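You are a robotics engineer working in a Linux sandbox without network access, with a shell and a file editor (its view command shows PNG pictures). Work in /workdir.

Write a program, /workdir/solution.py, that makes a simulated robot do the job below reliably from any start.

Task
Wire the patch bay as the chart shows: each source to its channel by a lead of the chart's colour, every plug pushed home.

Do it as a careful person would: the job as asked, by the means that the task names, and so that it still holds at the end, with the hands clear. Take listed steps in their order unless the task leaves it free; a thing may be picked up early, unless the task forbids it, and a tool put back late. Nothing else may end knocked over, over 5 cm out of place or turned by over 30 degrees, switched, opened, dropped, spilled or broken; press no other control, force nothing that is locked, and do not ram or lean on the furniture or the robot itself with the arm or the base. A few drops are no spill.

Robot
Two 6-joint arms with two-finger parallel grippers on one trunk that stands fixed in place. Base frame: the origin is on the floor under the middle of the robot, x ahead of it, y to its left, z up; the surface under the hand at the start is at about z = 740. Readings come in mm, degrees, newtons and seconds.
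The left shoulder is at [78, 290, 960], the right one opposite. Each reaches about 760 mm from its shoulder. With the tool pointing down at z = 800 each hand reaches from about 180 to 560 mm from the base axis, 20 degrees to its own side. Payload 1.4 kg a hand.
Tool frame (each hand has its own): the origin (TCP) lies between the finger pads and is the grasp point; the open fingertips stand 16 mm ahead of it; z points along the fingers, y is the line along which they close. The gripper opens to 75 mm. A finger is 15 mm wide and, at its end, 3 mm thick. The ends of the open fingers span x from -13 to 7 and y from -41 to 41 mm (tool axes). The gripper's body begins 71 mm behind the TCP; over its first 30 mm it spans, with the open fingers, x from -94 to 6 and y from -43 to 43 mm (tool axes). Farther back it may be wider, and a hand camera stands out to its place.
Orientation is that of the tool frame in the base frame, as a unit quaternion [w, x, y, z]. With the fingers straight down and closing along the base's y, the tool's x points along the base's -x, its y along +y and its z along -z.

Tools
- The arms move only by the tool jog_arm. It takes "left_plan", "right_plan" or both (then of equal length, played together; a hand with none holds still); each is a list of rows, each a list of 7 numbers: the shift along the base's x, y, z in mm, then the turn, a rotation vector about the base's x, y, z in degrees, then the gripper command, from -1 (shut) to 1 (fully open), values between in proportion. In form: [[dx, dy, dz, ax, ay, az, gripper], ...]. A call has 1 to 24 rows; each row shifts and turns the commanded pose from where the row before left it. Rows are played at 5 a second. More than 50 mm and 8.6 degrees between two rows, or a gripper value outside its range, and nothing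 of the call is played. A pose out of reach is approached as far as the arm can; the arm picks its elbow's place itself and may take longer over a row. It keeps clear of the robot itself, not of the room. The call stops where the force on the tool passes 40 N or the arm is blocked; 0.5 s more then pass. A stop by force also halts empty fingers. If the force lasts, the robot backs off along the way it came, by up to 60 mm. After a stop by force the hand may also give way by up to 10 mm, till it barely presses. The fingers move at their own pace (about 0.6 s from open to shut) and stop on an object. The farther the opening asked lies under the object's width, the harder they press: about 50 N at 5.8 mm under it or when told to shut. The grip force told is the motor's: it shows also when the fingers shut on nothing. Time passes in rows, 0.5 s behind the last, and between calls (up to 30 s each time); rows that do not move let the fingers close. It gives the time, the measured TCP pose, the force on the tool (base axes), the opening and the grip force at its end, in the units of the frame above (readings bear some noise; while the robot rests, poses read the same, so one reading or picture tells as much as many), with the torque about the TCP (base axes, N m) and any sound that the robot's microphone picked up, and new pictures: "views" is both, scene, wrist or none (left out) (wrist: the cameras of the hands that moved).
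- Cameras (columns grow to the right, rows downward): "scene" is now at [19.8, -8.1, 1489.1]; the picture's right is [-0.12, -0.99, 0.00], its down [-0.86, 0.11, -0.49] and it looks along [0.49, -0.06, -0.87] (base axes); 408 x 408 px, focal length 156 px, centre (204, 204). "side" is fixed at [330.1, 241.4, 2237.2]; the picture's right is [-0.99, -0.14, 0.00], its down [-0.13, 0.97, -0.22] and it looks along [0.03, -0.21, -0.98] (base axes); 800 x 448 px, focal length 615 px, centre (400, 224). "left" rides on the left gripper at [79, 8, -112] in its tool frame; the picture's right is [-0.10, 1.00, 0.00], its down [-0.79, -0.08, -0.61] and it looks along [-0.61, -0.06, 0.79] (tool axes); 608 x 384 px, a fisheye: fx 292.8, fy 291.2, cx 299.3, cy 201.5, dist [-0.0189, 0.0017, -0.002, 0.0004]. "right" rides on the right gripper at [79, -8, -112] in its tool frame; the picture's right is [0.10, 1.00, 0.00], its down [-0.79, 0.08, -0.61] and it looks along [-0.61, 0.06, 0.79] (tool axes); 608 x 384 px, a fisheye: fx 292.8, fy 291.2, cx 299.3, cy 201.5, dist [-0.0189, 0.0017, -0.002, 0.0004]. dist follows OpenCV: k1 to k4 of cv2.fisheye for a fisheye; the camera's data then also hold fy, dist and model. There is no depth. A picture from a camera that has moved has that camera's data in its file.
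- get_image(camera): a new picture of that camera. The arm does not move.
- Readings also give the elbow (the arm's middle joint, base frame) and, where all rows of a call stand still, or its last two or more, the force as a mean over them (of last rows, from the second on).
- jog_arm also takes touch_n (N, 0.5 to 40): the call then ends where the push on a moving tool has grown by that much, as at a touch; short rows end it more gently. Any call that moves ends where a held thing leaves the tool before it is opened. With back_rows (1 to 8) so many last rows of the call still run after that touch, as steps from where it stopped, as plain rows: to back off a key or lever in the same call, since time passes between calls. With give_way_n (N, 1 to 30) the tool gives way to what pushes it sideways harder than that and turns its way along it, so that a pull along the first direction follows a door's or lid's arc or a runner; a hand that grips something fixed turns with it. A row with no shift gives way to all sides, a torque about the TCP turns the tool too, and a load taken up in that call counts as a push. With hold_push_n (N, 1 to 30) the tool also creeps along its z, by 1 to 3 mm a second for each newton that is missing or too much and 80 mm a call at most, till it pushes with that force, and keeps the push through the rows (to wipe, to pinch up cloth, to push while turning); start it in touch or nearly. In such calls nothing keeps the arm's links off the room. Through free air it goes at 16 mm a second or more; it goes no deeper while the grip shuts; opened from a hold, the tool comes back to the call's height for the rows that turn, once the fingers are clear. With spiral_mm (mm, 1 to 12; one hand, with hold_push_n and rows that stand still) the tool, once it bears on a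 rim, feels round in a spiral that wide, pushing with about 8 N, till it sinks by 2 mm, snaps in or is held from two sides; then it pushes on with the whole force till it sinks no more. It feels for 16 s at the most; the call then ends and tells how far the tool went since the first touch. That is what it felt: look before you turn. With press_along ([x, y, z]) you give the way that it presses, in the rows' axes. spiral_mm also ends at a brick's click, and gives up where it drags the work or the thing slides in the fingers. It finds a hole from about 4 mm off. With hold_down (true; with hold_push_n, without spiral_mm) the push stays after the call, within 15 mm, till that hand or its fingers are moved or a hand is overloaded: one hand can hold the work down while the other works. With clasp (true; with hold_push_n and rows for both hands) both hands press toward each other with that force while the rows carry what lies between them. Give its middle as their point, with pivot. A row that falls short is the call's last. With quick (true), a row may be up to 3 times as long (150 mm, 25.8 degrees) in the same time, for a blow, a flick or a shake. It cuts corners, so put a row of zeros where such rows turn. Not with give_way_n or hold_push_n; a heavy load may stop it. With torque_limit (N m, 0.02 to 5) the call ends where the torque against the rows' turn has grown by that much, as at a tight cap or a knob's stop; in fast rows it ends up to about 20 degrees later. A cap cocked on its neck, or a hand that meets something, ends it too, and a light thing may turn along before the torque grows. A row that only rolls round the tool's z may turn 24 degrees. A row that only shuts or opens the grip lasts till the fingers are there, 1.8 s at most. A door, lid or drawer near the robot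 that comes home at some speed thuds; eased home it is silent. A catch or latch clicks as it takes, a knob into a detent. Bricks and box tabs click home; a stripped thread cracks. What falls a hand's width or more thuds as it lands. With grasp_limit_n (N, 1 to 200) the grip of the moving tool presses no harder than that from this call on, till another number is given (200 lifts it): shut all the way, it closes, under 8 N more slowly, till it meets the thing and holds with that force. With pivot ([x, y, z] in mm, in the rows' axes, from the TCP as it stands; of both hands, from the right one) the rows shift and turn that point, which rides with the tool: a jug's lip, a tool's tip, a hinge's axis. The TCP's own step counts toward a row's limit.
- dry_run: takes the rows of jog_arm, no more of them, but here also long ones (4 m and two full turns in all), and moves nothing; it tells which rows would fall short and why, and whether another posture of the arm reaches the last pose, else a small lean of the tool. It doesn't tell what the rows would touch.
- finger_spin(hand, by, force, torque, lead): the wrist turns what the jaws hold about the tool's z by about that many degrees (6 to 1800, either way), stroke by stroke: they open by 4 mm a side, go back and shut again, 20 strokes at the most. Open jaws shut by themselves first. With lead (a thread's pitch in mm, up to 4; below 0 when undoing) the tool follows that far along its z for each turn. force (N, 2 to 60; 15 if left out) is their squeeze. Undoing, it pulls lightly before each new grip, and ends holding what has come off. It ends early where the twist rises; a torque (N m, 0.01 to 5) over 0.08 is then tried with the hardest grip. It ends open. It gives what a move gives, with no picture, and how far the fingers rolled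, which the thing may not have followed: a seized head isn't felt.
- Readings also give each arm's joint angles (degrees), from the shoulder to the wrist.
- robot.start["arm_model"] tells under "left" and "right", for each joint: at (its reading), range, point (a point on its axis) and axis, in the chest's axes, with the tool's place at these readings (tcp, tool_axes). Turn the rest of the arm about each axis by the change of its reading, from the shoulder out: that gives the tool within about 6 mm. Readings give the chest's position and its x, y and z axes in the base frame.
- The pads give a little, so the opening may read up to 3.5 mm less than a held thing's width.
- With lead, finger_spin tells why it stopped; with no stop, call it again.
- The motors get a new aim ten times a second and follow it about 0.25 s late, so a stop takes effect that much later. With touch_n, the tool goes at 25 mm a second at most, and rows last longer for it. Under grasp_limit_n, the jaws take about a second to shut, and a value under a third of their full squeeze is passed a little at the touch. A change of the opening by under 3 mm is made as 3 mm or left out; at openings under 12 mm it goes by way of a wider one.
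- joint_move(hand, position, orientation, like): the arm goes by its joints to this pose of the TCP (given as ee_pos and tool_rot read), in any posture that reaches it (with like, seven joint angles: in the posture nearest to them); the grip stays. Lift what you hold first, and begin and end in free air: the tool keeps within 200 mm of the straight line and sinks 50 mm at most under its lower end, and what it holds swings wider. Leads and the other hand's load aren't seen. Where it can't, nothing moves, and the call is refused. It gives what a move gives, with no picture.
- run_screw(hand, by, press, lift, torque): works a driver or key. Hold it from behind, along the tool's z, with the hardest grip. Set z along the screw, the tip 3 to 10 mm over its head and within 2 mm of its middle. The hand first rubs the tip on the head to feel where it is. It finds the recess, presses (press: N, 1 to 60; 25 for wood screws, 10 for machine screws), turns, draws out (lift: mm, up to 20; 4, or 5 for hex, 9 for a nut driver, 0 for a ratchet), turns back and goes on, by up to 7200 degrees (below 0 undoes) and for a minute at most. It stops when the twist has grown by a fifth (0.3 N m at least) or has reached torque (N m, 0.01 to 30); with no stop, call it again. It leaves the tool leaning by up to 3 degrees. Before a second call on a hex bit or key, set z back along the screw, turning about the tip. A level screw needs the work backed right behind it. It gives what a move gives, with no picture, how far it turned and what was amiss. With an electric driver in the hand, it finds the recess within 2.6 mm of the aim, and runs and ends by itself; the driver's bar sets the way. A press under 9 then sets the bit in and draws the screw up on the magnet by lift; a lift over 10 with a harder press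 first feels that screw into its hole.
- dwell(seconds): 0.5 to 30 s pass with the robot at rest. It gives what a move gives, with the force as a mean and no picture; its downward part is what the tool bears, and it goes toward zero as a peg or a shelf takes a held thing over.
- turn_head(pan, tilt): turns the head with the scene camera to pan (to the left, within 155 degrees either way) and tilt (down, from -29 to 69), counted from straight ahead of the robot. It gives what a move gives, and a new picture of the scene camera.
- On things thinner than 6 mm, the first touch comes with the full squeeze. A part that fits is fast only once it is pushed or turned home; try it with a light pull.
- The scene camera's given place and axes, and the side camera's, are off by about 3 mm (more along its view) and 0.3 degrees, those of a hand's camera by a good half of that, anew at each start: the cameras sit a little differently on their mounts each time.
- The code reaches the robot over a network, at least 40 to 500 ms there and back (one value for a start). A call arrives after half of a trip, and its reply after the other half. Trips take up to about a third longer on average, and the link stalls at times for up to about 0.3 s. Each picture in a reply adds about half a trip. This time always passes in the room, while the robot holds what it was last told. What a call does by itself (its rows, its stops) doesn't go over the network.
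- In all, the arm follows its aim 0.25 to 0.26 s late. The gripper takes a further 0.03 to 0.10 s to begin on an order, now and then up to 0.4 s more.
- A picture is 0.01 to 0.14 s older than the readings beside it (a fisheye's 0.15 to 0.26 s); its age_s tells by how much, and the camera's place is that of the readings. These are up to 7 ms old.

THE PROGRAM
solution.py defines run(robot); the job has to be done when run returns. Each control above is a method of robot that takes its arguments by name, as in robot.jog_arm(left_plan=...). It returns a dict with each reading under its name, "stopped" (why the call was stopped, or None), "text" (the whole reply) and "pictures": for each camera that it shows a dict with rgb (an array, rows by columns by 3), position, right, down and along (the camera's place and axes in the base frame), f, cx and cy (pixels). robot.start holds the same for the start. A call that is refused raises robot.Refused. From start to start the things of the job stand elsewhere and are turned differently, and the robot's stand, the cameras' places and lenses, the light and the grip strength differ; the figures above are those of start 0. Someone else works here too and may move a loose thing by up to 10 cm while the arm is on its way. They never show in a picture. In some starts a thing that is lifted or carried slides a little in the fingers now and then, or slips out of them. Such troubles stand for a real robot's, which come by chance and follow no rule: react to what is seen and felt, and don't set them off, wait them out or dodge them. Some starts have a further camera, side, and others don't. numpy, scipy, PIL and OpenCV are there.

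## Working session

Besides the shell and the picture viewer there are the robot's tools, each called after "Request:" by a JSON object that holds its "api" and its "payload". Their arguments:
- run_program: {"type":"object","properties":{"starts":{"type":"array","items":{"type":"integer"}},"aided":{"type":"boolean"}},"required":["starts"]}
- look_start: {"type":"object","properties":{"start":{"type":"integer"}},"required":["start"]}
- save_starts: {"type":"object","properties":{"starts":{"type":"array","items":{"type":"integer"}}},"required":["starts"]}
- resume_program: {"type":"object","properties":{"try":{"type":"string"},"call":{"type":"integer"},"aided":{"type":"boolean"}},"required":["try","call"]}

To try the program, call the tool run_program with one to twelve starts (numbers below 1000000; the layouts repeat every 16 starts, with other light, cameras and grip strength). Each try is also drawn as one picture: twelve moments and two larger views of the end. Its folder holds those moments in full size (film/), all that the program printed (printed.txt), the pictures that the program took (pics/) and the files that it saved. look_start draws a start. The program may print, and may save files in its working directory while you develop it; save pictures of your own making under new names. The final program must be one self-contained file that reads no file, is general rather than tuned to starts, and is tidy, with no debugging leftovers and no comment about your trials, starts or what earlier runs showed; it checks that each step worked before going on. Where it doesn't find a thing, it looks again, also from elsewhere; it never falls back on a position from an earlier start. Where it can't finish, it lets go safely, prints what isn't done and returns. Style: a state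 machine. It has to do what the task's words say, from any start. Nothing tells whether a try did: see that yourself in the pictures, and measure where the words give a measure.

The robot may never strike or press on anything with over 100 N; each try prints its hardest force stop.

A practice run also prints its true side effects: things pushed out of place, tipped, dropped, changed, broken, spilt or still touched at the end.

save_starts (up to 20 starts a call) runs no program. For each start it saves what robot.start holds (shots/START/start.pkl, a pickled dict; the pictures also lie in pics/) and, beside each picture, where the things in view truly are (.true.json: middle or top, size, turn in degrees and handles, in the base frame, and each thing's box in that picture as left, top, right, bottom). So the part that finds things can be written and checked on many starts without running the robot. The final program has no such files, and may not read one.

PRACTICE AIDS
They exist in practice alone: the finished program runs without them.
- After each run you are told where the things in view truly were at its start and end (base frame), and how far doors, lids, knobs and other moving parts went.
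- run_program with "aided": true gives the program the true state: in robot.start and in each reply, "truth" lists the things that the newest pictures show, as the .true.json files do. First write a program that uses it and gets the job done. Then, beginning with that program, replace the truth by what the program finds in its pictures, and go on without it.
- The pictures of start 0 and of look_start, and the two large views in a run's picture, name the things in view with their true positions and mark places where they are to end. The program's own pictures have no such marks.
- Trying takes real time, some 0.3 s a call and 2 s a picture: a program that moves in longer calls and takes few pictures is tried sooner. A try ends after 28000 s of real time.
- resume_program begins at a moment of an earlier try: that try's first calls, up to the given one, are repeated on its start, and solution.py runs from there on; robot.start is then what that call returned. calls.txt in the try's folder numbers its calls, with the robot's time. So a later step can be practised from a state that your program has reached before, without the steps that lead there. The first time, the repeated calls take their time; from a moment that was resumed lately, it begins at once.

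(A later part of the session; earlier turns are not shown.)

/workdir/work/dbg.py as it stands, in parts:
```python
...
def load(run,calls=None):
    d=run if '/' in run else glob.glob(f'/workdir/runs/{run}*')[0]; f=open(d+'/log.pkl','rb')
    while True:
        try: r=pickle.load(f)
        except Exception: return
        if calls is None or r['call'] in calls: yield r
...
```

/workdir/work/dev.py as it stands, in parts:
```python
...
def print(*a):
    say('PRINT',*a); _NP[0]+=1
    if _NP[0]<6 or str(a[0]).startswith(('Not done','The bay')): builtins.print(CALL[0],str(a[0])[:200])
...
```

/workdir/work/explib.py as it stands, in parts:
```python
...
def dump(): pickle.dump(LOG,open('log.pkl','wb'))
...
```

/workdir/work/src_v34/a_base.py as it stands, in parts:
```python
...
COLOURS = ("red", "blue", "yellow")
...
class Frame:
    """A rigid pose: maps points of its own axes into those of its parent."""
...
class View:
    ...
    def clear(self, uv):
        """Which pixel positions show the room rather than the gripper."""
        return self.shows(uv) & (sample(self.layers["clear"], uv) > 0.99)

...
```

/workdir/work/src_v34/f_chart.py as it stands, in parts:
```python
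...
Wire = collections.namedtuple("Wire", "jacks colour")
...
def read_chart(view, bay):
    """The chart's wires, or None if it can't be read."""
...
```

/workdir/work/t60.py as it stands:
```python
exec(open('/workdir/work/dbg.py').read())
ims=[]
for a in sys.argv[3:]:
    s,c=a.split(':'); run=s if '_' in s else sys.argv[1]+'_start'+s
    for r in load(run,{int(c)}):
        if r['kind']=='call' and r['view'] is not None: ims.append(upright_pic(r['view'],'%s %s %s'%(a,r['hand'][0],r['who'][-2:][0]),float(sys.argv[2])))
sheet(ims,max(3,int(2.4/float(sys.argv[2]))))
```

Request:
{"api": "run_program", "payload": {"starts": [1120,1122,1123,1124,1125,1126,1127,1128,1130,1131,1133,1134]}}

```text
start 1120: the program ran to its end; ended at 2029 s after 705 calls; force stops 1, the hardest at 40 N; side effects: none; picture: runs/034_start1120/film.png
truly, at the start (base frame, mm): red patch lead middle [504.0, 341.0, 743.0]; red patch plug middle [540.0, 240.0, 747.0], turned 129.0 degrees; red patch plug middle [501.0, 234.0, 747.0], turned 144.0 degrees; red patch lead middle [337.0, -376.0, 743.0]; red patch plug middle [332.0, -269.0, 747.0], turned 132.0 degrees; red patch plug middle [293.0, -278.0, 747.0], turned 159.0 degrees; red patch lead middle [636.0, -511.0, 743.0]; red patch plug middle [659.0, -406.0, 747.0], turned 117.0 degrees; red patch plug middle [619.0, -405.0, 747.0], turned 144.0 degrees; blue patch lead middle [338.0, 303.0, 743.0]; blue patch plug middle [335.0, 196.0, 747.0], turned 0.0 degrees; blue patch plug middle [296.0, 205.0, 747.0], turned 110.0 degrees; blue patch lead middle [541.0, -472.0, 743.0]; blue patch plug middle [562.0, -367.0, 747.0], turned 15.0 degrees; blue patch plug middle [522.0, -366.0, 747.0], turned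 108.0 degrees; blue patch lead middle [392.0, -82.0, 743.0]
truly, at the end (base frame, mm): red patch lead middle [389.0, 77.0, 777.0]; red patch plug middle [491.0, 94.0, 810.0], turned 88.0 degrees; red patch plug middle [489.0, 50.0, 774.0], turned 87.0 degrees; red patch lead middle [386.0, 13.0, 775.0]; red patch plug middle [485.0, -38.0, 774.0], turned -92.0 degrees; red patch plug middle [489.0, 50.0, 810.0], turned -90.0 degrees; red patch lead middle [387.0, 49.0, 776.0]; red patch plug middle [487.0, 6.0, 810.0], turned 84.0 degrees; red patch plug middle [490.0, 94.0, 774.0], turned -92.0 degrees; blue patch lead middle [389.0, -78.0, 780.0]; blue patch plug middle [480.0, -125.0, 774.0], turned 86.0 degrees; blue patch plug middle [485.0, -38.0, 810.0], turned 97.0 degrees; blue patch lead middle [385.0, -160.0, 782.0]; blue patch plug middle [480.0, -126.0, 810.0], turned 86.0 degrees; blue patch plug middle [476.0, -213.0, 774.0], turned 86.0 degrees; blue patch lead middle [400.0, -49.0, 766.0]
403 SEAT: the right arm: stopped in row 7 (right hand): the force on the tool passed its limit at 40 N (the readings are from after the stop); the commanded pose is now the measured one
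705 The bay is wired as the chart shows.

start 1122: the program ran to its end; ended at 2303 s after 791 calls; force stops 0; side effects: none; picture: runs/034_start1122/film.png
truly, at the start (base frame, mm): red patch lead middle [484.0, 257.0, 746.0]; red patch plug middle [518.0, 157.0, 747.0], turned -157.0 degrees; red patch plug middle [483.0, 156.0, 748.0], turned -163.0 degrees; red patch lead middle [344.0, -415.0, 743.0]; red patch plug middle [333.0, -308.0, 747.0], turned 178.0 degrees; red patch plug middle [295.0, -323.0, 747.0], turned 30.0 degrees; red patch lead middle [675.0, -512.0, 743.0]; red patch plug middle [644.0, -409.0, 747.0], turned 147.0 degrees; red patch plug middle [608.0, -428.0, 747.0], turned 173.0 degrees; blue patch lead middle [327.0, 243.0, 743.0]; blue patch plug middle [340.0, 137.0, 747.0], turned 94.0 degrees; blue patch plug middle [300.0, 140.0, 747.0], turned 142.0 degrees; blue patch lead middle [513.0, -564.0, 743.0]; blue patch plug middle [535.0, -459.0, 747.0], turned 14.0 degrees; blue patch plug middle [495.0, -459.0, 747.0], turned 108.0 degrees; blue patch lead middle [310.0, -149.0, 743.0]
truly, at the end (base frame, mm): red patch lead middle [392.0, 28.0, 784.0]; red patch plug middle [495.0, 40.0, 810.0], turned 87.0 degrees; red patch plug middle [492.0, -5.0, 774.0], turned -93.0 degrees; red patch lead middle [391.0, -39.0, 771.0]; red patch plug middle [487.0, -92.0, 774.0], turned -93.0 degrees; red patch plug middle [492.0, -5.0, 810.0], turned -91.0 degrees; red patch lead middle [393.0, -11.0, 772.0]; red patch plug middle [490.0, -49.0, 810.0], turned -88.0 degrees; red patch plug middle [494.0, 39.0, 774.0], turned -93.0 degrees; blue patch lead middle [391.0, -88.0, 783.0]; blue patch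 plug middle [485.0, -136.0, 810.0], turned 88.0 degrees; blue patch plug middle [490.0, -49.0, 774.0], turned -94.0 degrees; blue patch lead middle [385.0, -216.0, 785.0]; blue patch plug middle [482.0, -181.0, 810.0], turned 87.0 degrees; blue patch plug middle [477.0, -268.0, 774.0], turned -93.0 degrees; blue patch lead middle [384.0, -128.0, 777.0]
582 SEAT: the right arm: stopped in row 17 (right hand): the arm was blocked; the commanded pose is now the measured one
771 SEAT: the bay's front doesn't show
791 The bay is wired as the chart shows.

start 1123: the program ran to its end; ended at 2821 s after 884 calls; force stops 2, the hardest at 40 N; side effects: none; picture: runs/034_start1123/film.png
truly, at the start (base frame, mm): red patch lead middle [514.0, 350.0, 743.0]; red patch plug middle [540.0, 247.0, 747.0], turned 50.0 degrees; red patch plug middle [500.0, 244.0, 747.0], turned 168.0 degrees; red patch lead middle [329.0, -291.0, 743.0]; red patch plug middle [369.0, -191.0, 747.0], turned 108.0 degrees; red patch plug middle [330.0, -184.0, 747.0], turned 135.0 degrees; red patch lead middle [625.0, -451.0, 743.0]; red patch plug middle [667.0, -353.0, 747.0], turned 106.0 degrees; red patch plug middle [628.0, -344.0, 747.0], turned 133.0 degrees; blue patch lead middle [385.0, 324.0, 743.0]; blue patch plug middle [382.0, 218.0, 747.0], turned -7.0 degrees; blue patch plug middle [343.0, 224.0, 747.0], turned 155.0 degrees; blue patch lead middle [542.0, -421.0, 743.0]; blue patch plug middle [553.0, -315.0, 747.0], turned 20.0 degrees; blue patch plug middle [514.0, -318.0, 747.0], turned 113.0 degrees; blue patch lead middle [334.0, -35.0, 743.0]
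truly, at the end (base frame, mm): red patch lead middle [396.0, 106.0, 770.0]; red patch plug middle [493.0, 139.0, 810.0], turned 92.0 degrees; red patch plug middle [493.0, 95.0, 774.0], turned 90.0 degrees; red patch lead middle [399.0, 50.0, 774.0]; red patch plug middle [493.0, 95.0, 810.0], turned 88.0 degrees; red patch plug middle [493.0, 7.0, 774.0], turned 90.0 degrees; red patch lead middle [399.0, 93.0, 783.0]; red patch plug middle [494.0, 51.0, 810.0], turned 90.0 degrees; red patch plug middle [493.0, 139.0, 774.0], turned 90.0 degrees; blue patch lead middle [404.0, -1.0, 771.0]; blue patch plug middle [494.0, -37.0, 810.0], turned 92.0 degrees; blue patch plug middle [494.0, 51.0, 774.0], turned -89.0 degrees; blue patch lead middle [399.0, -122.0, 782.0]; blue patch plug middle [494.0, -81.0, 810.0], turned 87.0 degrees; blue patch plug middle [494.0, -169.0, 774.0], turned -90.0 degrees; blue patch lead middle [402.0, -20.0, 766.0]
121 SEAT: the right arm: stopped in row 8 (right hand): the force on the tool passed its limit at 40 N (the readings are from after the stop); the commanded pose is now the measured one
281 SEAT: the right arm: stopped in row 8 (right hand): the force on the tool passed its limit at 40 N (the readings are from after the stop); the commanded pose is now the measured one
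759 PICK: the fingers didn't close on the plug alone
884 The bay is wired as the chart shows.

start 1124: the program ran to its end; ended at 2190 s after 783 calls; force stops 1, the hardest at 40 N; side effects: none; picture: runs/034_start1124/film.png
truly, at the start (base frame, mm): red patch lead middle [423.0, 119.0, 743.0]; red patch plug middle [427.0, 13.0, 747.0], turned 67.0 degrees; red patch plug middle [387.0, 19.0, 747.0], turned 137.0 degrees; red patch lead middle [302.0, -432.0, 743.0]; red patch plug middle [322.0, -327.0, 747.0], turned 119.0 degrees; red patch plug middle [282.0, -327.0, 747.0], turned 145.0 degrees; red patch lead middle [574.0, -537.0, 743.0]; red patch plug middle [628.0, -444.0, 747.0], turned 105.0 degrees; red patch plug middle [590.0, -430.0, 747.0], turned 112.0 degrees; blue patch lead middle [320.0, 231.0, 743.0]; blue patch plug middle [360.0, 132.0, 747.0], turned 23.0 degrees; blue patch plug middle [321.0, 124.0, 747.0], turned 133.0 degrees; blue patch lead middle [518.0, -530.0, 743.0]; blue patch plug middle [546.0, -427.0, 747.0], turned 10.0 degrees; blue patch plug middle [506.0, -424.0, 747.0], turned 108.0 degrees; blue patch lead middle [407.0, -241.0, 743.0]
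truly, at the end (base frame, mm): red patch lead middle [398.0, -58.0, 773.0]; red patch plug middle [497.0, -9.0, 810.0], turned 92.0 degrees; red patch plug middle [498.0, -97.0, 774.0], turned 91.0 degrees; red patch lead middle [397.0, -17.0, 771.0]; red patch plug middle [497.0, -53.0, 810.0], turned -87.0 degrees; red patch plug middle [496.0, 35.0, 774.0], turned -89.0 degrees; red patch lead middle [396.0, 14.0, 771.0]; red patch plug middle [497.0, -9.0, 774.0], turned -92.0 degrees; red patch plug middle [496.0, 35.0, 810.0], turned -92.0 degrees; blue patch lead middle [402.0, -99.0, 782.0]; blue patch plug middle [498.0, -141.0, 810.0], turned 93.0 degrees; blue patch plug middle [497.0, -53.0, 774.0], turned -90.0 degrees; blue patch lead middle [405.0, -226.0, 782.0]; blue patch plug middle [499.0, -185.0, 810.0], turned 90.0 degrees; blue patch plug middle [500.0, -273.0, 774.0], turned 88.0 degrees; blue patch lead middle [398.0, -138.0, 774.0]
380 SEAT: the right arm: stopped in row 8 (right hand): the force on the tool passed its limit at 40 N (the readings are from after the stop); the commanded pose is now the measured one
402 SHOVE: the right arm: stopped in row 14 (right hand): the held thing left the tool; the commanded pose is now the measured one
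496 SHOVE: the left arm: stopped in row 15 (right hand): the held thing left the tool; the commanded pose is now the measured one
783 The bay is wired as the chart shows.

start 1125: the program ran to its end; ended at 2207 s after 729 calls; force stops 0; side effects: none; picture: runs/034_start1125/film.png
truly, at the start (base frame, mm): red patch lead middle [510.0, 418.0, 743.0]; red patch plug middle [538.0, 315.0, 747.0], turned 124.0 degrees; red patch plug middle [498.0, 311.0, 747.0], turned 141.0 degrees; red patch lead middle [291.0, -333.0, 743.0]; red patch plug middle [333.0, -234.0, 747.0], turned 106.0 degrees; red patch plug middle [294.0, -226.0, 747.0], turned 133.0 degrees; red patch lead middle [663.0, -409.0, 743.0]; red patch plug middle [657.0, -302.0, 747.0], turned 133.0 degrees; red patch plug middle [618.0, -312.0, 747.0], turned 159.0 degrees; blue patch lead middle [343.0, 351.0, 743.0]; blue patch plug middle [356.0, 244.0, 747.0], turned 8.0 degrees; blue patch plug middle [316.0, 247.0, 747.0], turned 118.0 degrees; blue patch lead middle [539.0, -403.0, 743.0]; blue patch plug middle [560.0, -298.0, 747.0], turned 15.0 degrees; blue patch plug middle [520.0, -297.0, 747.0], turned 108.0 degrees; blue patch lead middle [395.0, -113.0, 743.0]
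truly, at the end (base frame, mm): red patch lead middle [367.0, 118.0, 777.0]; red patch plug middle [461.0, 92.0, 810.0], turned 96.0 degrees; red patch plug middle [452.0, 179.0, 774.0], turned 97.0 degrees; red patch lead middle [350.0, 148.0, 787.0]; red patch plug middle [457.0, 136.0, 774.0], turned 96.0 degrees; red patch plug middle [452.0, 180.0, 810.0], turned 95.0 degrees; red patch lead middle [367.0, 82.0, 776.0]; red patch plug middle [457.0, 136.0, 810.0], turned 93.0 degrees; red patch plug middle [466.0, 48.0, 774.0], turned 96.0 degrees; blue patch lead middle [369.0, 40.0, 789.0]; blue patch plug middle [470.0, 5.0, 810.0], turned 98.0 degrees; blue patch plug middle [461.0, 92.0, 774.0], turned -84.0 degrees; blue patch lead middle [385.0, -88.0, 783.0]; blue patch plug middle [475.0, -40.0, 810.0], turned 96.0 degrees; blue patch plug middle [483.0, -127.0, 774.0], turned 94.0 degrees; blue patch lead middle [377.0, 16.0, 767.0]
705 SHOVE: the left arm: stopped in row 4 (right hand): the held thing left the tool; the commanded pose is now the measured one
729 The bay is wired as the chart shows.

start 1126: the program ran to its end; ended at 2479 s after 898 calls; force stops 1, the hardest at 40 N; side effects: none; picture: runs/034_start1126/film.png
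truly, at the start (base frame, mm): red patch lead middle [575.0, 193.0, 743.0]; red patch plug middle [595.0, 88.0, 747.0], turned 130.0 degrees; red patch plug middle [555.0, 88.0, 747.0], turned 128.0 degrees; red patch lead middle [440.0, -463.0, 743.0]; red patch plug middle [433.0, -354.0, 747.0], turned 34.0 degrees; red patch plug middle [395.0, -368.0, 747.0], turned -175.0 degrees; red patch lead middle [634.0, -578.0, 745.0]; red patch plug middle [704.0, -497.0, 747.0], turned 148.0 degrees; red patch plug middle [684.0, -486.0, 747.0], turned 142.0 degrees; blue patch lead middle [381.0, 142.0, 743.0]; blue patch plug middle [412.0, 40.0, 747.0], turned 18.0 degrees; blue patch plug middle [372.0, 35.0, 747.0], turned 128.0 degrees; blue patch lead middle [578.0, -607.0, 745.0]; blue patch plug middle [593.0, -505.0, 747.0], turned 5.0 degrees; blue patch plug middle [559.0, -499.0, 747.0], turned 1.0 degrees; blue patch lead middle [457.0, -175.0, 743.0]
truly, at the end (base frame, mm): red patch lead middle [395.0, -68.0, 780.0]; red patch plug middle [492.0, -27.0, 810.0], turned 101.0 degrees; red patch plug middle [500.0, -71.0, 774.0], turned 101.0 degrees; red patch lead middle [416.0, -123.0, 777.0]; red patch plug middle [500.0, -71.0, 810.0], turned 77.0 degrees; red patch plug middle [517.0, -157.0, 774.0], turned 99.0 degrees; red patch lead middle [401.0, -96.0, 777.0]; red patch plug middle [508.0, -114.0, 810.0], turned -76.0 degrees; red patch plug middle [492.0, -27.0, 774.0], turned -79.0 degrees; blue patch lead middle [432.0, -218.0, 782.0]; blue patch plug middle [533.0, -243.0, 774.0], turned 101.0 degrees; blue patch plug middle [517.0, -157.0, 810.0], turned -79.0 degrees; blue patch lead middle [448.0, -305.0, 784.0]; blue patch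 plug middle [533.0, -244.0, 810.0], turned 92.0 degrees; blue patch plug middle [550.0, -330.0, 774.0], turned -78.0 degrees; blue patch lead middle [419.0, -178.0, 772.0]
86 SEAT: the right arm: stopped in row 17 (right hand): the arm was blocked; the commanded pose is now the measured one
196 SEAT: the right arm: stopped in row 8 (right hand): the force on the tool passed its limit at 40 N (the readings are from after the stop); the commanded pose is now the measured one
327 PICK: the blue plug sits badly in the fingers
757 SEAT: the right arm: stopped in row 17 (right hand): the arm was blocked; the commanded pose is now the measured one
898 The bay is wired as the chart shows.

start 1127: the program ran to its end; ended at 2426 s after 826 calls; force stops 2, the hardest at 40 N; side effects: none; picture: runs/034_start1127/film.png
truly, at the start (base frame, mm): red patch lead middle [544.0, 391.0, 744.0]; red patch plug middle [551.0, 282.0, 747.0], turned 53.0 degrees; red patch plug middle [518.0, 291.0, 747.0], turned -122.0 degrees; red patch lead middle [339.0, -335.0, 743.0]; red patch plug middle [374.0, -233.0, 747.0], turned 111.0 degrees; red patch plug middle [334.0, -227.0, 747.0], turned 137.0 degrees; red patch lead middle [673.0, -410.0, 743.0]; red patch plug middle [639.0, -308.0, 747.0], turned 148.0 degrees; red patch plug middle [604.0, -328.0, 747.0], turned 174.0 degrees; blue patch lead middle [268.0, 282.0, 743.0]; blue patch plug middle [333.0, 196.0, 747.0], turned -156.0 degrees; blue patch plug middle [297.0, 179.0, 747.0], turned -156.0 degrees; blue patch lead middle [535.0, -459.0, 743.0]; blue patch plug middle [554.0, -354.0, 747.0], turned 16.0 degrees; blue patch plug middle [514.0, -355.0, 747.0], turned 109.0 degrees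; blue patch lead middle [347.0, -53.0, 743.0]
truly, at the end (base frame, mm): red patch lead middle [375.0, 123.0, 787.0]; red patch plug middle [476.0, 92.0, 774.0], turned -94.0 degrees; red patch plug middle [480.0, 136.0, 810.0], turned -92.0 degrees; red patch lead middle [377.0, 53.0, 779.0]; red patch plug middle [476.0, 92.0, 810.0], turned 77.0 degrees; red patch plug middle [470.0, 4.0, 774.0], turned 86.0 degrees; red patch lead middle [383.0, 89.0, 779.0]; red patch plug middle [480.0, 136.0, 774.0], turned -93.0 degrees; red patch plug middle [473.0, 49.0, 810.0], turned -97.0 degrees; blue patch lead middle [374.0, 11.0, 788.0]; blue patch plug middle [466.0, -39.0, 810.0], turned 86.0 degrees; blue patch plug middle [473.0, 48.0, 774.0], turned -95.0 degrees; blue patch lead middle [365.0, -117.0, 780.0]; blue patch plug middle [463.0, -83.0, 810.0], turned 83.0 degrees; blue patch plug middle [455.0, -171.0, 774.0], turned -94.0 degrees; blue patch lead middle [375.0, -13.0, 767.0]
115 SEAT: the right arm: stopped in row 9 (right hand): the force on the tool passed its limit at 40 N (the readings are from after the stop); the commanded pose is now the measured one
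143 SHOVE: the left arm: stopped in row 5 (right hand): the held thing left the tool; the commanded pose is now the measured one
564 PICK: the right arm: stopped in row 1 (right hand): the force on the tool passed its limit at 40 N (the readings are from after the stop); the commanded pose is now the measured one
826 The bay is wired as the chart shows.

start 1128: the program ran to its end; ended at 1972 s after 757 calls; force stops 3, the hardest at 40 N; side effects: none; picture: runs/034_start1128/film.png
truly, at the start (base frame, mm): red patch lead middle [482.0, 315.0, 743.0]; red patch plug middle [495.0, 209.0, 747.0], turned 116.0 degrees; red patch plug middle [455.0, 212.0, 747.0], turned 132.0 degrees; red patch lead middle [272.0, -364.0, 743.0]; red patch plug middle [329.0, -273.0, 747.0], turned 98.0 degrees; red patch plug middle [292.0, -259.0, 747.0], turned 124.0 degrees; red patch lead middle [560.0, -495.0, 743.0]; red patch plug middle [614.0, -402.0, 747.0], turned 100.0 degrees; red patch plug middle [577.0, -389.0, 747.0], turned 126.0 degrees; blue patch lead middle [271.0, 193.0, 743.0]; blue patch plug middle [307.0, 92.0, 747.0], turned 21.0 degrees; blue patch plug middle [267.0, 86.0, 747.0], turned 131.0 degrees; blue patch lead middle [477.0, -487.0, 743.0]; blue patch plug middle [505.0, -384.0, 747.0], turned 11.0 degrees; blue patch plug middle [465.0, -381.0, 747.0], turned 104.0 degrees; blue patch lead middle [371.0, -68.0, 743.0]
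truly, at the end (base frame, mm): red patch lead middle [345.0, 55.0, 778.0]; red patch plug middle [446.0, 82.0, 810.0], turned 91.0 degrees; red patch plug middle [448.0, 38.0, 774.0], turned 93.0 degrees; red patch lead middle [349.0, -16.0, 777.0]; red patch plug middle [452.0, -50.0, 774.0], turned 93.0 degrees; red patch plug middle [448.0, 37.0, 810.0], turned -84.0 degrees; red patch lead middle [346.0, 28.0, 778.0]; red patch plug middle [450.0, -6.0, 810.0], turned -85.0 degrees; red patch plug middle [446.0, 81.0, 774.0], turned -87.0 degrees; blue patch lead middle [357.0, -58.0, 785.0]; blue patch plug middle [454.0, -94.0, 810.0], turned 93.0 degrees; blue patch plug middle [450.0, -7.0, 774.0], turned 95.0 degrees; blue patch lead middle [364.0, -183.0, 784.0]; blue patch plug middle [457.0, -138.0, 810.0], turned 92.0 degrees; blue patch plug middle [461.0, -226.0, 774.0], turned -86.0 degrees; blue patch lead middle [358.0, -88.0, 767.0]
184 SEAT: the right arm: stopped in row 8 (right hand): the force on the tool passed its limit at 40 N (the readings are from after the stop); the commanded pose is now the measured one
308 SEAT: the left arm: the arm would meet the other arm
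416 SEAT: the right arm: stopped in row 8 (right hand): the force on the tool passed its limit at 40 N (the readings are from after the stop); the commanded pose is now the measured one
520 PICK: the right arm: stopped in row 2 (right hand): the force on the tool passed its limit at 40 N (the readings are from after the stop); the commanded pose is now the measured one
757 The bay is wired as the chart shows.

start 1130: the program ran to its end; ended at 2437 s after 927 calls; force stops 0; side effects: none; picture: runs/034_start1130/film.png
truly, at the start (base frame, mm): red patch lead middle [524.0, 401.0, 747.0]; red patch plug middle [567.0, 307.0, 747.0], turned -151.0 degrees; red patch plug middle [528.0, 300.0, 748.0], turned -162.0 degrees; red patch lead middle [445.0, -248.0, 743.0]; red patch plug middle [453.0, -141.0, 747.0], turned 126.0 degrees; red patch plug middle [413.0, -145.0, 747.0], turned 132.0 degrees; red patch lead middle [663.0, -417.0, 743.0]; red patch plug middle [677.0, -309.0, 747.0], turned 23.0 degrees; red patch plug middle [645.0, -313.0, 747.0], turned 7.0 degrees; blue patch lead middle [379.0, 346.0, 745.0]; blue patch plug middle [384.0, 240.0, 747.0], turned 174.0 degrees; blue patch plug middle [353.0, 242.0, 747.0], turned 175.0 degrees; blue patch lead middle [575.0, -373.0, 743.0]; blue patch plug middle [595.0, -268.0, 747.0], turned 12.0 degrees; blue patch plug middle [555.0, -268.0, 747.0], turned 110.0 degrees; blue patch lead middle [399.0, -20.0, 743.0]
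truly, at the end (base frame, mm): red patch lead middle [433.0, 123.0, 788.0]; red patch plug middle [504.0, 183.0, 810.0], turned -86.0 degrees; red patch plug middle [507.0, 139.0, 774.0], turned -87.0 degrees; red patch lead middle [426.0, 95.0, 776.0]; red patch plug middle [511.0, 51.0, 774.0], turned 93.0 degrees; red patch plug middle [507.0, 139.0, 810.0], turned -87.0 degrees; red patch lead middle [420.0, 117.0, 778.0]; red patch plug middle [509.0, 95.0, 810.0], turned -92.0 degrees; red patch plug middle [504.0, 183.0, 774.0], turned -86.0 degrees; blue patch lead middle [417.0, 42.0, 788.0]; blue patch plug middle [514.0, 7.0, 810.0], turned 93.0 degrees; blue patch plug middle [509.0, 95.0, 774.0], turned -86.0 degrees; blue patch lead middle [423.0, -86.0, 789.0]; blue patch plug middle [516.0, -37.0, 810.0], turned 93.0 degrees; blue patch plug middle [521.0, -124.0, 774.0], turned 94.0 degrees; blue patch lead middle [419.0, 15.0, 766.0]
244 FIND_MATE: the other plug of the lead in channel 5 doesn't show
561 PICK: the yellow plug sits badly in the fingers
927 The bay is wired as the chart shows.

start 1131: the program ran to its end; ended at 2198 s after 827 calls; force stops 1, the hardest at 40 N; side effects: none; picture: runs/034_start1131/film.png
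truly, at the start (base frame, mm): red patch lead middle [541.0, 205.0, 743.0]; red patch plug middle [551.0, 99.0, 747.0], turned 115.0 degrees; red patch plug middle [511.0, 102.0, 747.0], turned 131.0 degrees; red patch lead middle [293.0, -464.0, 743.0]; red patch plug middle [354.0, -376.0, 747.0], turned 95.0 degrees; red patch plug middle [317.0, -360.0, 747.0], turned 121.0 degrees; red patch lead middle [681.0, -596.0, 743.0]; red patch plug middle [686.0, -489.0, 747.0], turned 127.0 degrees; red patch plug middle [647.0, -494.0, 747.0], turned 154.0 degrees; blue patch lead middle [382.0, 93.0, 747.0]; blue patch plug middle [384.0, -15.0, 747.0], turned 169.0 degrees; blue patch plug middle [345.0, -8.0, 747.0], turned 169.0 degrees; blue patch lead middle [549.0, -599.0, 743.0]; blue patch plug middle [566.0, -493.0, 747.0], turned 17.0 degrees; blue patch plug middle [526.0, -494.0, 747.0], turned 111.0 degrees; blue patch lead middle [395.0, -231.0, 743.0]
truly, at the end (base frame, mm): red patch lead middle [382.0, -88.0, 777.0]; red patch plug middle [487.0, -56.0, 810.0], turned -109.0 degrees; red patch plug middle [477.0, -143.0, 774.0], turned 84.0 degrees; red patch lead middle [385.0, -51.0, 777.0]; red patch plug middle [482.0, -99.0, 810.0], turned -92.0 degrees; red patch plug middle [492.0, -12.0, 774.0], turned -96.0 degrees; red patch lead middle [390.0, -13.0, 780.0]; red patch plug middle [492.0, -12.0, 810.0], turned 85.0 degrees; red patch plug middle [487.0, -56.0, 774.0], turned 84.0 degrees; blue patch lead middle [403.0, -197.0, 772.0]; blue patch plug middle [477.0, -143.0, 810.0], turned -97.0 degrees; blue patch plug middle [468.0, -230.0, 774.0], turned -97.0 degrees; blue patch lead middle [370.0, -260.0, 784.0]; blue patch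 plug middle [468.0, -231.0, 810.0], turned 83.0 degrees; blue patch plug middle [459.0, -318.0, 774.0], turned 83.0 degrees; blue patch lead middle [385.0, -149.0, 765.0]
278 SEAT: the right arm: stopped in row 8 (right hand): the force on the tool passed its limit at 40 N (the readings are from after the stop); the commanded pose is now the measured one
558 PICK: the fingers didn't close on the plug alone
685 SHOVE: the left arm: stopped in row 13 (left hand): the held thing left the tool; the commanded pose is now the measured one
827 The bay is wired as the chart shows.

start 1133: the program ran to its end; ended at 111 s after 30 calls; force stops 0; side effects: none; picture: runs/034_start1133/film.png
truly, at the start (base frame, mm): red patch lead middle [540.0, 349.0, 743.0]; red patch plug middle [544.0, 243.0, 747.0], turned 111.0 degrees; red patch plug middle [504.0, 249.0, 747.0], turned 127.0 degrees; red patch lead middle [375.0, -298.0, 743.0]; red patch plug middle [372.0, -190.0, 747.0], turned 93.0 degrees; red patch plug middle [334.0, -199.0, 747.0], turned -171.0 degrees; red patch lead middle [667.0, -450.0, 743.0]; red patch plug middle [694.0, -346.0, 747.0], turned 115.0 degrees; red patch plug middle [654.0, -344.0, 747.0], turned 141.0 degrees; blue patch lead middle [315.0, 367.0, 744.0]; blue patch plug middle [333.0, 261.0, 747.0], turned -85.0 degrees; blue patch plug middle [292.0, 262.0, 747.0], turned 146.0 degrees; blue patch lead middle [560.0, -457.0, 743.0]; blue patch plug middle [569.0, -350.0, 747.0], turned 21.0 degrees; blue patch plug middle [529.0, -354.0, 747.0], turned 115.0 degrees; blue patch lead middle [308.0, -139.0, 743.0]
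truly, at the end (base frame, mm): red patch lead middle [540.0, 349.0, 743.0]; red patch plug middle [544.0, 243.0, 747.0], turned 111.0 degrees; red patch plug middle [504.0, 249.0, 747.0], turned 127.0 degrees; red patch lead middle [375.0, -298.0, 743.0]; red patch plug middle [372.0, -190.0, 747.0], turned 93.0 degrees; red patch plug middle [334.0, -199.0, 747.0], turned -171.0 degrees; red patch lead middle [667.0, -450.0, 743.0]; red patch plug middle [694.0, -346.0, 747.0], turned 115.0 degrees; red patch plug middle [654.0, -344.0, 747.0], turned 141.0 degrees; blue patch lead middle [315.0, 367.0, 744.0]; blue patch plug middle [333.0, 261.0, 747.0], turned -85.0 degrees; blue patch plug middle [292.0, 262.0, 747.0], turned 146.0 degrees; blue patch lead middle [560.0, -457.0, 743.0]; blue patch plug middle [569.0, -350.0, 747.0], turned 21.0 degrees; blue patch plug middle [529.0, -354.0, 747.0], turned 115.0 degrees; blue patch lead middle [308.0, -139.0, 743.0]
15 READ_CHART: no two pictures of the chart gave the same reading
20 READ_CHART: no two pictures of the chart gave the same reading
25 READ_CHART: no two pictures of the chart gave the same reading
30 Not done: the bay and its chart couldn't be read

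start 1134: the program ran to its end; ended at 2063 s after 787 calls; force stops 1, the hardest at 40 N; side effects: none; picture: runs/034_start1134/film.png
truly, at the start (base frame, mm): red patch lead middle [521.0, 255.0, 743.0]; red patch plug middle [537.0, 150.0, 747.0], turned 117.0 degrees; red patch plug middle [497.0, 151.0, 747.0], turned 134.0 degrees; red patch lead middle [356.0, -462.0, 743.0]; red patch plug middle [358.0, -355.0, 747.0], turned 133.0 degrees; red patch plug middle [319.0, -362.0, 747.0], turned 141.0 degrees; red patch lead middle [670.0, -539.0, 743.0]; red patch plug middle [654.0, -433.0, 747.0], turned 138.0 degrees; red patch plug middle [617.0, -446.0, 747.0], turned 165.0 degrees; blue patch lead middle [281.0, 154.0, 743.0]; blue patch plug middle [342.0, 66.0, 747.0], turned 36.0 degrees; blue patch plug middle [306.0, 50.0, 747.0], turned 172.0 degrees; blue patch lead middle [508.0, -577.0, 745.0]; blue patch plug middle [555.0, -487.0, 747.0], turned 160.0 degrees; blue patch plug middle [526.0, -468.0, 747.0], turned -15.0 degrees; blue patch lead middle [400.0, -312.0, 743.0]
truly, at the end (base frame, mm): red patch lead middle [379.0, 16.0, 777.0]; red patch plug middle [480.0, 40.0, 810.0], turned 90.0 degrees; red patch plug middle [481.0, -4.0, 774.0], turned 91.0 degrees; red patch lead middle [381.0, -12.0, 775.0]; red patch plug middle [482.0, -48.0, 810.0], turned -87.0 degrees; red patch plug middle [480.0, 40.0, 774.0], turned -88.0 degrees; red patch lead middle [382.0, -51.0, 772.0]; red patch plug middle [483.0, -92.0, 774.0], turned -89.0 degrees; red patch plug middle [481.0, -4.0, 810.0], turned -85.0 degrees; blue patch lead middle [383.0, -136.0, 773.0]; blue patch plug middle [483.0,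 -92.0, 810.0], turned 93.0 degrees; blue patch plug middle [483.0, -180.0, 774.0], turned 91.0 degrees; blue patch lead middle [386.0, -92.0, 785.0]; blue patch plug middle [482.0, -48.0, 774.0], turned 91.0 degrees; blue patch plug middle [484.0, -136.0, 810.0], turned -88.0 degrees; blue patch lead middle [385.0, -223.0, 774.0]
399 SEAT: the right arm: stopped in row 12 (right hand): the force on the tool passed its limit at 40 N (the readings are from after the stop); the commanded pose is now the measured one
787 The bay is wired as the chart shows.
```

```bash
cd /workdir && cat src/f_chart.py && timeout 200 python3 work/t60.py 034 0.8 1133:11 1133:12 1133:13 1133:14 1133:15 1133:16 1133:17 1133:18; for r in 028 030 031 034; do echo $r $(cat runs/${r}_*/out.txt | grep -c "PRINT SEAT.*limit") $(cat runs/${r}_*/out.txt | grep -c "PRINT SEAT.*blocked") $(cat runs/${r}_*/out.txt | grep -c "PRINT SHOVE") $(cat runs/${r}_*/out.txt | grep -c "STATE shove") $(cat runs/${r}_*/out.txt | grep -c "STATE regrip"); done
```

```text
# ---------------------------------------------------------------------------
# The chart
# ---------------------------------------------------------------------------

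Wire = collections.namedtuple("Wire", "jacks colour")


def dot_rows(dots, weights):
    """Straight, evenly spaced rows of one dot a column, best first, each from left to right."""
    rows = []
    for a, b in itertools.permutations(dots, 2):
        span = b - a
        pitch = np.linalg.norm(span) / (COLUMNS - 1)
        if pitch < 20 or span[0] < 4 * abs(span[1]):
            continue
        along, across = ((dots - a) @ np.array([unit(span), unit(span)[::-1] * [1, -1]]).T).T
        places = np.arange(COLUMNS)[:, None]
        for bow in (-0.024, -0.012, 0.0, 0.012, 0.024):
            distance = np.hypot(along - pitch * (places + bow * places * (COLUMNS - 1 - places)), 2 * across)
            if distance.min(1).max() < 0.2 * pitch:
                rows.append((weights[distance.argmin(1)].min(), tuple(distance.argmin(1))))
    return [dots[list(row)] for _, row in sorted(set(rows), reverse=True)]


def read_chart(view, bay):
    """The chart's wires, or None if it can't be read."""
    y, z = np.meshgrid(np.arange(400, -400, -1.25), np.arange(480, 80, -1.25))
    uv = view.project(bay(np.stack([0 * y + 200, y, z], -1)))
    light = sample(view.rgb.max(-1).astype(np.float32), uv)
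    paper = cv2.GaussianBlur(cv2.dilate(light, np.ones((21, 21))), (0, 0), 5) + 10
    solid = cv2.GaussianBlur(cv2.erode(1 - light / paper, cv2.getStructuringElement(cv2.MORPH_ELLIPSE, (5, 5))), (0, 0), 1.5)
    spot = (solid - cv2.GaussianBlur(solid, (0, 0), 6)) * view.clear(uv)
    rows, columns = np.nonzero((spot == cv2.dilate(spot, np.ones((11, 11)))) & (spot > 0.15))
    order = np.argsort(-spot[rows, columns])[:70]
    dots = np.column_stack([columns, rows])[order].astype(float)
    tints = [sample(np.clip(view.layer(colour) / 0.3, 0, 1), uv) for colour in COLOURS]
    shares = np.linspace(0.15, 0.85, 24)[:, None]
    for upper, lower in itertools.permutations(dot_rows(dots, spot[rows, columns][order])[:4], 2):
        if np.min(lower[:, 1] - upper[:, 1]) < 20:
            continue
        lines = upper[:, None, None] + shares * (lower[None, :, None] - upper[:, None, None])
        inked = np.array([sample(image, lines) for image in tints])
        own = inked.mean(-1)
        score = np.minimum(inked.max(0).mean(-1), 1.5 * own.max(0))
        sources, channels = linear_sum_assignment(-score)
        if score[sources, channels].min() > 0.6:
            return [Wire((int(source), COLUMNS + int(channel)), COLOURS[own[:, source, channel].argmax()])
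                    for source, channel in zip(sources, channels)]
    return None
028 14 11 6 21 0
030 9 1 5 22 6
031 4 2 6 21 6
034 10 3 5 15 0
```

View /workdir/work/m.png

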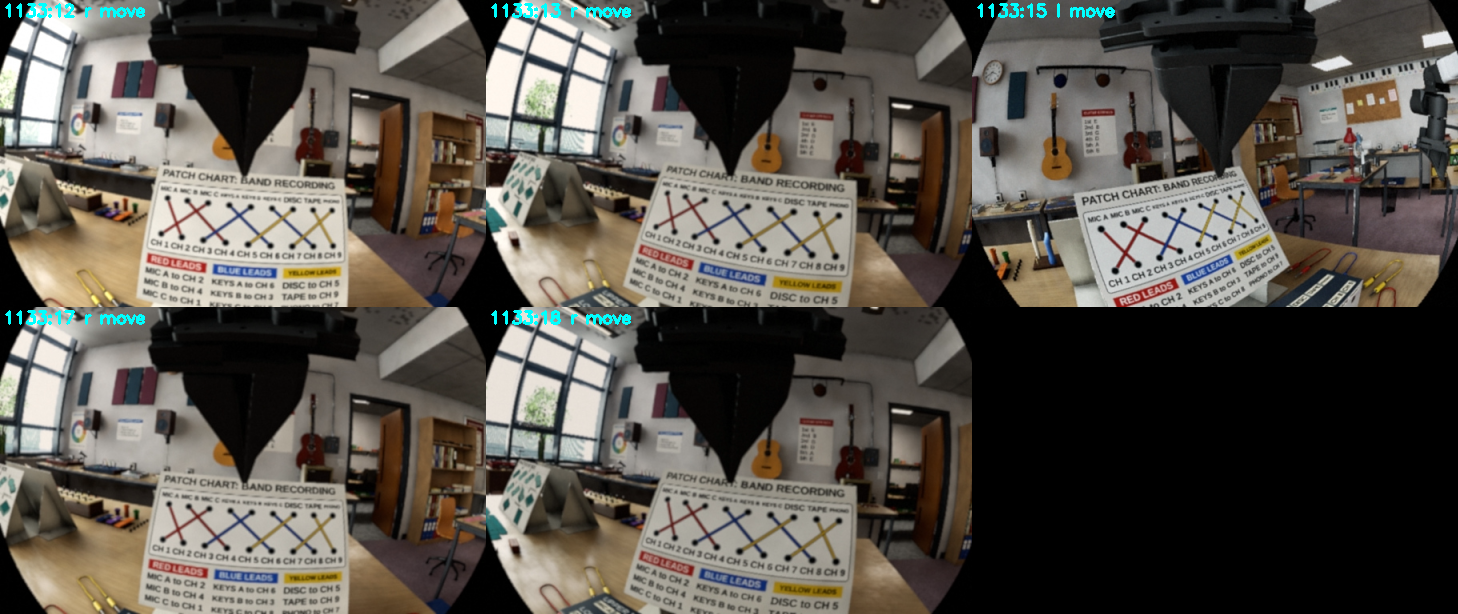

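```bash
cd /workdir && cat > work/t112.py <<'E'
exec(open('/workdir/work/dbg.py').read())
if not os.path.exists('/workdir/work/charts.pkl'):
    out=[]
    for d in sorted(glob.glob('/workdir/runs/02[258]_*')+glob.glob('/workdir/runs/03[0124]_*')):
        try: L=open(d+'/out.txt').read().split('\n')[:90]
        except Exception: continue
        cs={int(l[1:].split()[0]) for l in L if 'look_from/travel' in l and 'PIC' in l and float(re.findall(r'\[(.*?)\]',l)[2].split()[1])>45 and float(re.findall(r'\[(.*?)\]',l)[1].split()[2])>1080}
        vs=[]; bay=None
        try:
          for r in load(d):
            if r['kind']=='state': bay=pickle.loads(zlib.decompress(r['blob'])).bay; break
            if r['call'] in cs: vs.append((r['call'],r['view']))
        except Exception as e: print(d,e); continue
        for c,v in vs:
            if bay: out.append(((d.split('/')[-1],c),{k:(x if k!='layers' else {'clear':x['clear'].astype(bool)}) for k,x in v.__dict__.items() if k!='camera'},(v.camera.origin,v.camera.axes),(bay.origin,bay.axes)))
    pickle.dump(out,open('/workdir/work/charts.pkl','wb'))
def charts():
    for k,d,c,b in pickle.load(open('/workdir/work/charts.pkl','rb')):
        v=object.__new__(View); v.__dict__.update(d); v.layers={'clear':np.float32(d['layers']['clear'])}; v.camera=Frame(*c); yield k,v,Frame(*b)
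TRUE=[Wire((i,9+j),COLOURS[i//3]) for i,j in enumerate((1,3,0,5,2,7,4,8,6))]
_lsa=linear_sum_assignment; S=[]
def linear_sum_assignment(m):
    a,b=_lsa(m); t=-m[range(9),[1,3,0,5,2,7,4,8,6]]; o=-m.copy(); o[range(9),[1,3,0,5,2,7,4,8,6]]=0; S.append((t.min(),int(t.argmin()),o.max())); return a,b
def degrade(v,blur,sat,cast=(1,1,1)):
    im=v.rgb.astype(np.float32)
    if blur: im=cv2.GaussianBlur(im,(0,0),blur)
    g=im.mean(-1,keepdims=True); v.rgb=np.clip((g+sat*(im-g))*cast+(blur>0)*np.random.randn(*im.shape)*2,0,255).astype(np.uint8)
res=[]
for k,v,bay in charts():
    if len(sys.argv)>1: degrade(v,*eval(sys.argv[1]))
    S.clear(); c=read_chart(v,bay); res.append((max(S,default=(0,0,0)),k,'ok' if c==TRUE else 'none' if c is None else 'WRONG'))
print(collections.Counter(r[2] for r in res),'true min pct',np.percentile([r[0][0] for r in res],[5,25,50]),'false max',np.percentile([r[0][2] for r in res],[50,95,100]))
for r in sorted(res)[:14]+[r for r in res if r[2]=='WRONG'][:5]: print('%.2f %d %.2f'%r[0],*r[1:])
E
timeout 560 python3 work/t112.py
```

```text
/workdir/runs/022_start161 [Errno 2] No such file or directory: '/workdir/runs/022_start161/log.pkl'
/workdir/runs/022_start162 [Errno 2] No such file or directory: '/workdir/runs/022_start162/log.pkl'
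/workdir/runs/022_start164 [Errno 2] No such file or directory: '/workdir/runs/022_start164/log.pkl'
/workdir/runs/022_start165 [Errno 2] No such file or directory: '/workdir/runs/022_start165/log.pkl'
/workdir/runs/022_start166 [Errno 2] No such file or directory: '/workdir/runs/022_start166/log.pkl'
/workdir/runs/022_start168 [Errno 2] No such file or directory: '/workdir/runs/022_start168/log.pkl'
/workdir/runs/022_start169 [Errno 2] No such file or directory: '/workdir/runs/022_start169/log.pkl'
/workdir/runs/022_start170 [Errno 2] No such file or directory: '/workdir/runs/022_start170/log.pkl'
/workdir/runs/022_start172 [Errno 2] No such file or directory: '/workdir/runs/022_start172/log.pkl'
/workdir/runs/022_start173 [Errno 2] No such file or directory: '/workdir/runs/022_start173/log.pkl'
/workdir/runs/022_start174 [Errno 2] No such file or directory: '/workdir/runs/022_start174/log.pkl'
/workdir/runs/022_start175 [Errno 2] No such file or directory: '/workdir/runs/022_start175/log.pkl'
Counter({'ok': 143, 'none': 5}) true min pct [0.63 0.83 0.89] false max [0.29 0.35 0.38]
0.00 0 0.00 ('025_start490', 14) none
0.00 0 0.00 ('030_start810', 14) none
0.00 0 0.00 ('034_start1130', 14) none
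0.52 5 0.23 ('034_start1133', 12) none
0.57 7 0.25 ('034_start1133', 15) none
0.60 4 0.30 ('034_start1123', 14) ok
0.62 0 0.24 ('028_start651', 14) ok
0.63 5 0.29 ('034_start1131', 13) ok
0.65 4 0.35 ('025_start480', 14) ok
0.65 4 0.33 ('034_start1131', 14) ok
0.66 0 0.31 ('032_start9', 14) ok
0.67 4 0.23 ('025_start490', 13) ok
0.67 5 0.29 ('025_start480', 13) ok
0.67 0 0.22 ('025_start485', 13) ok
```

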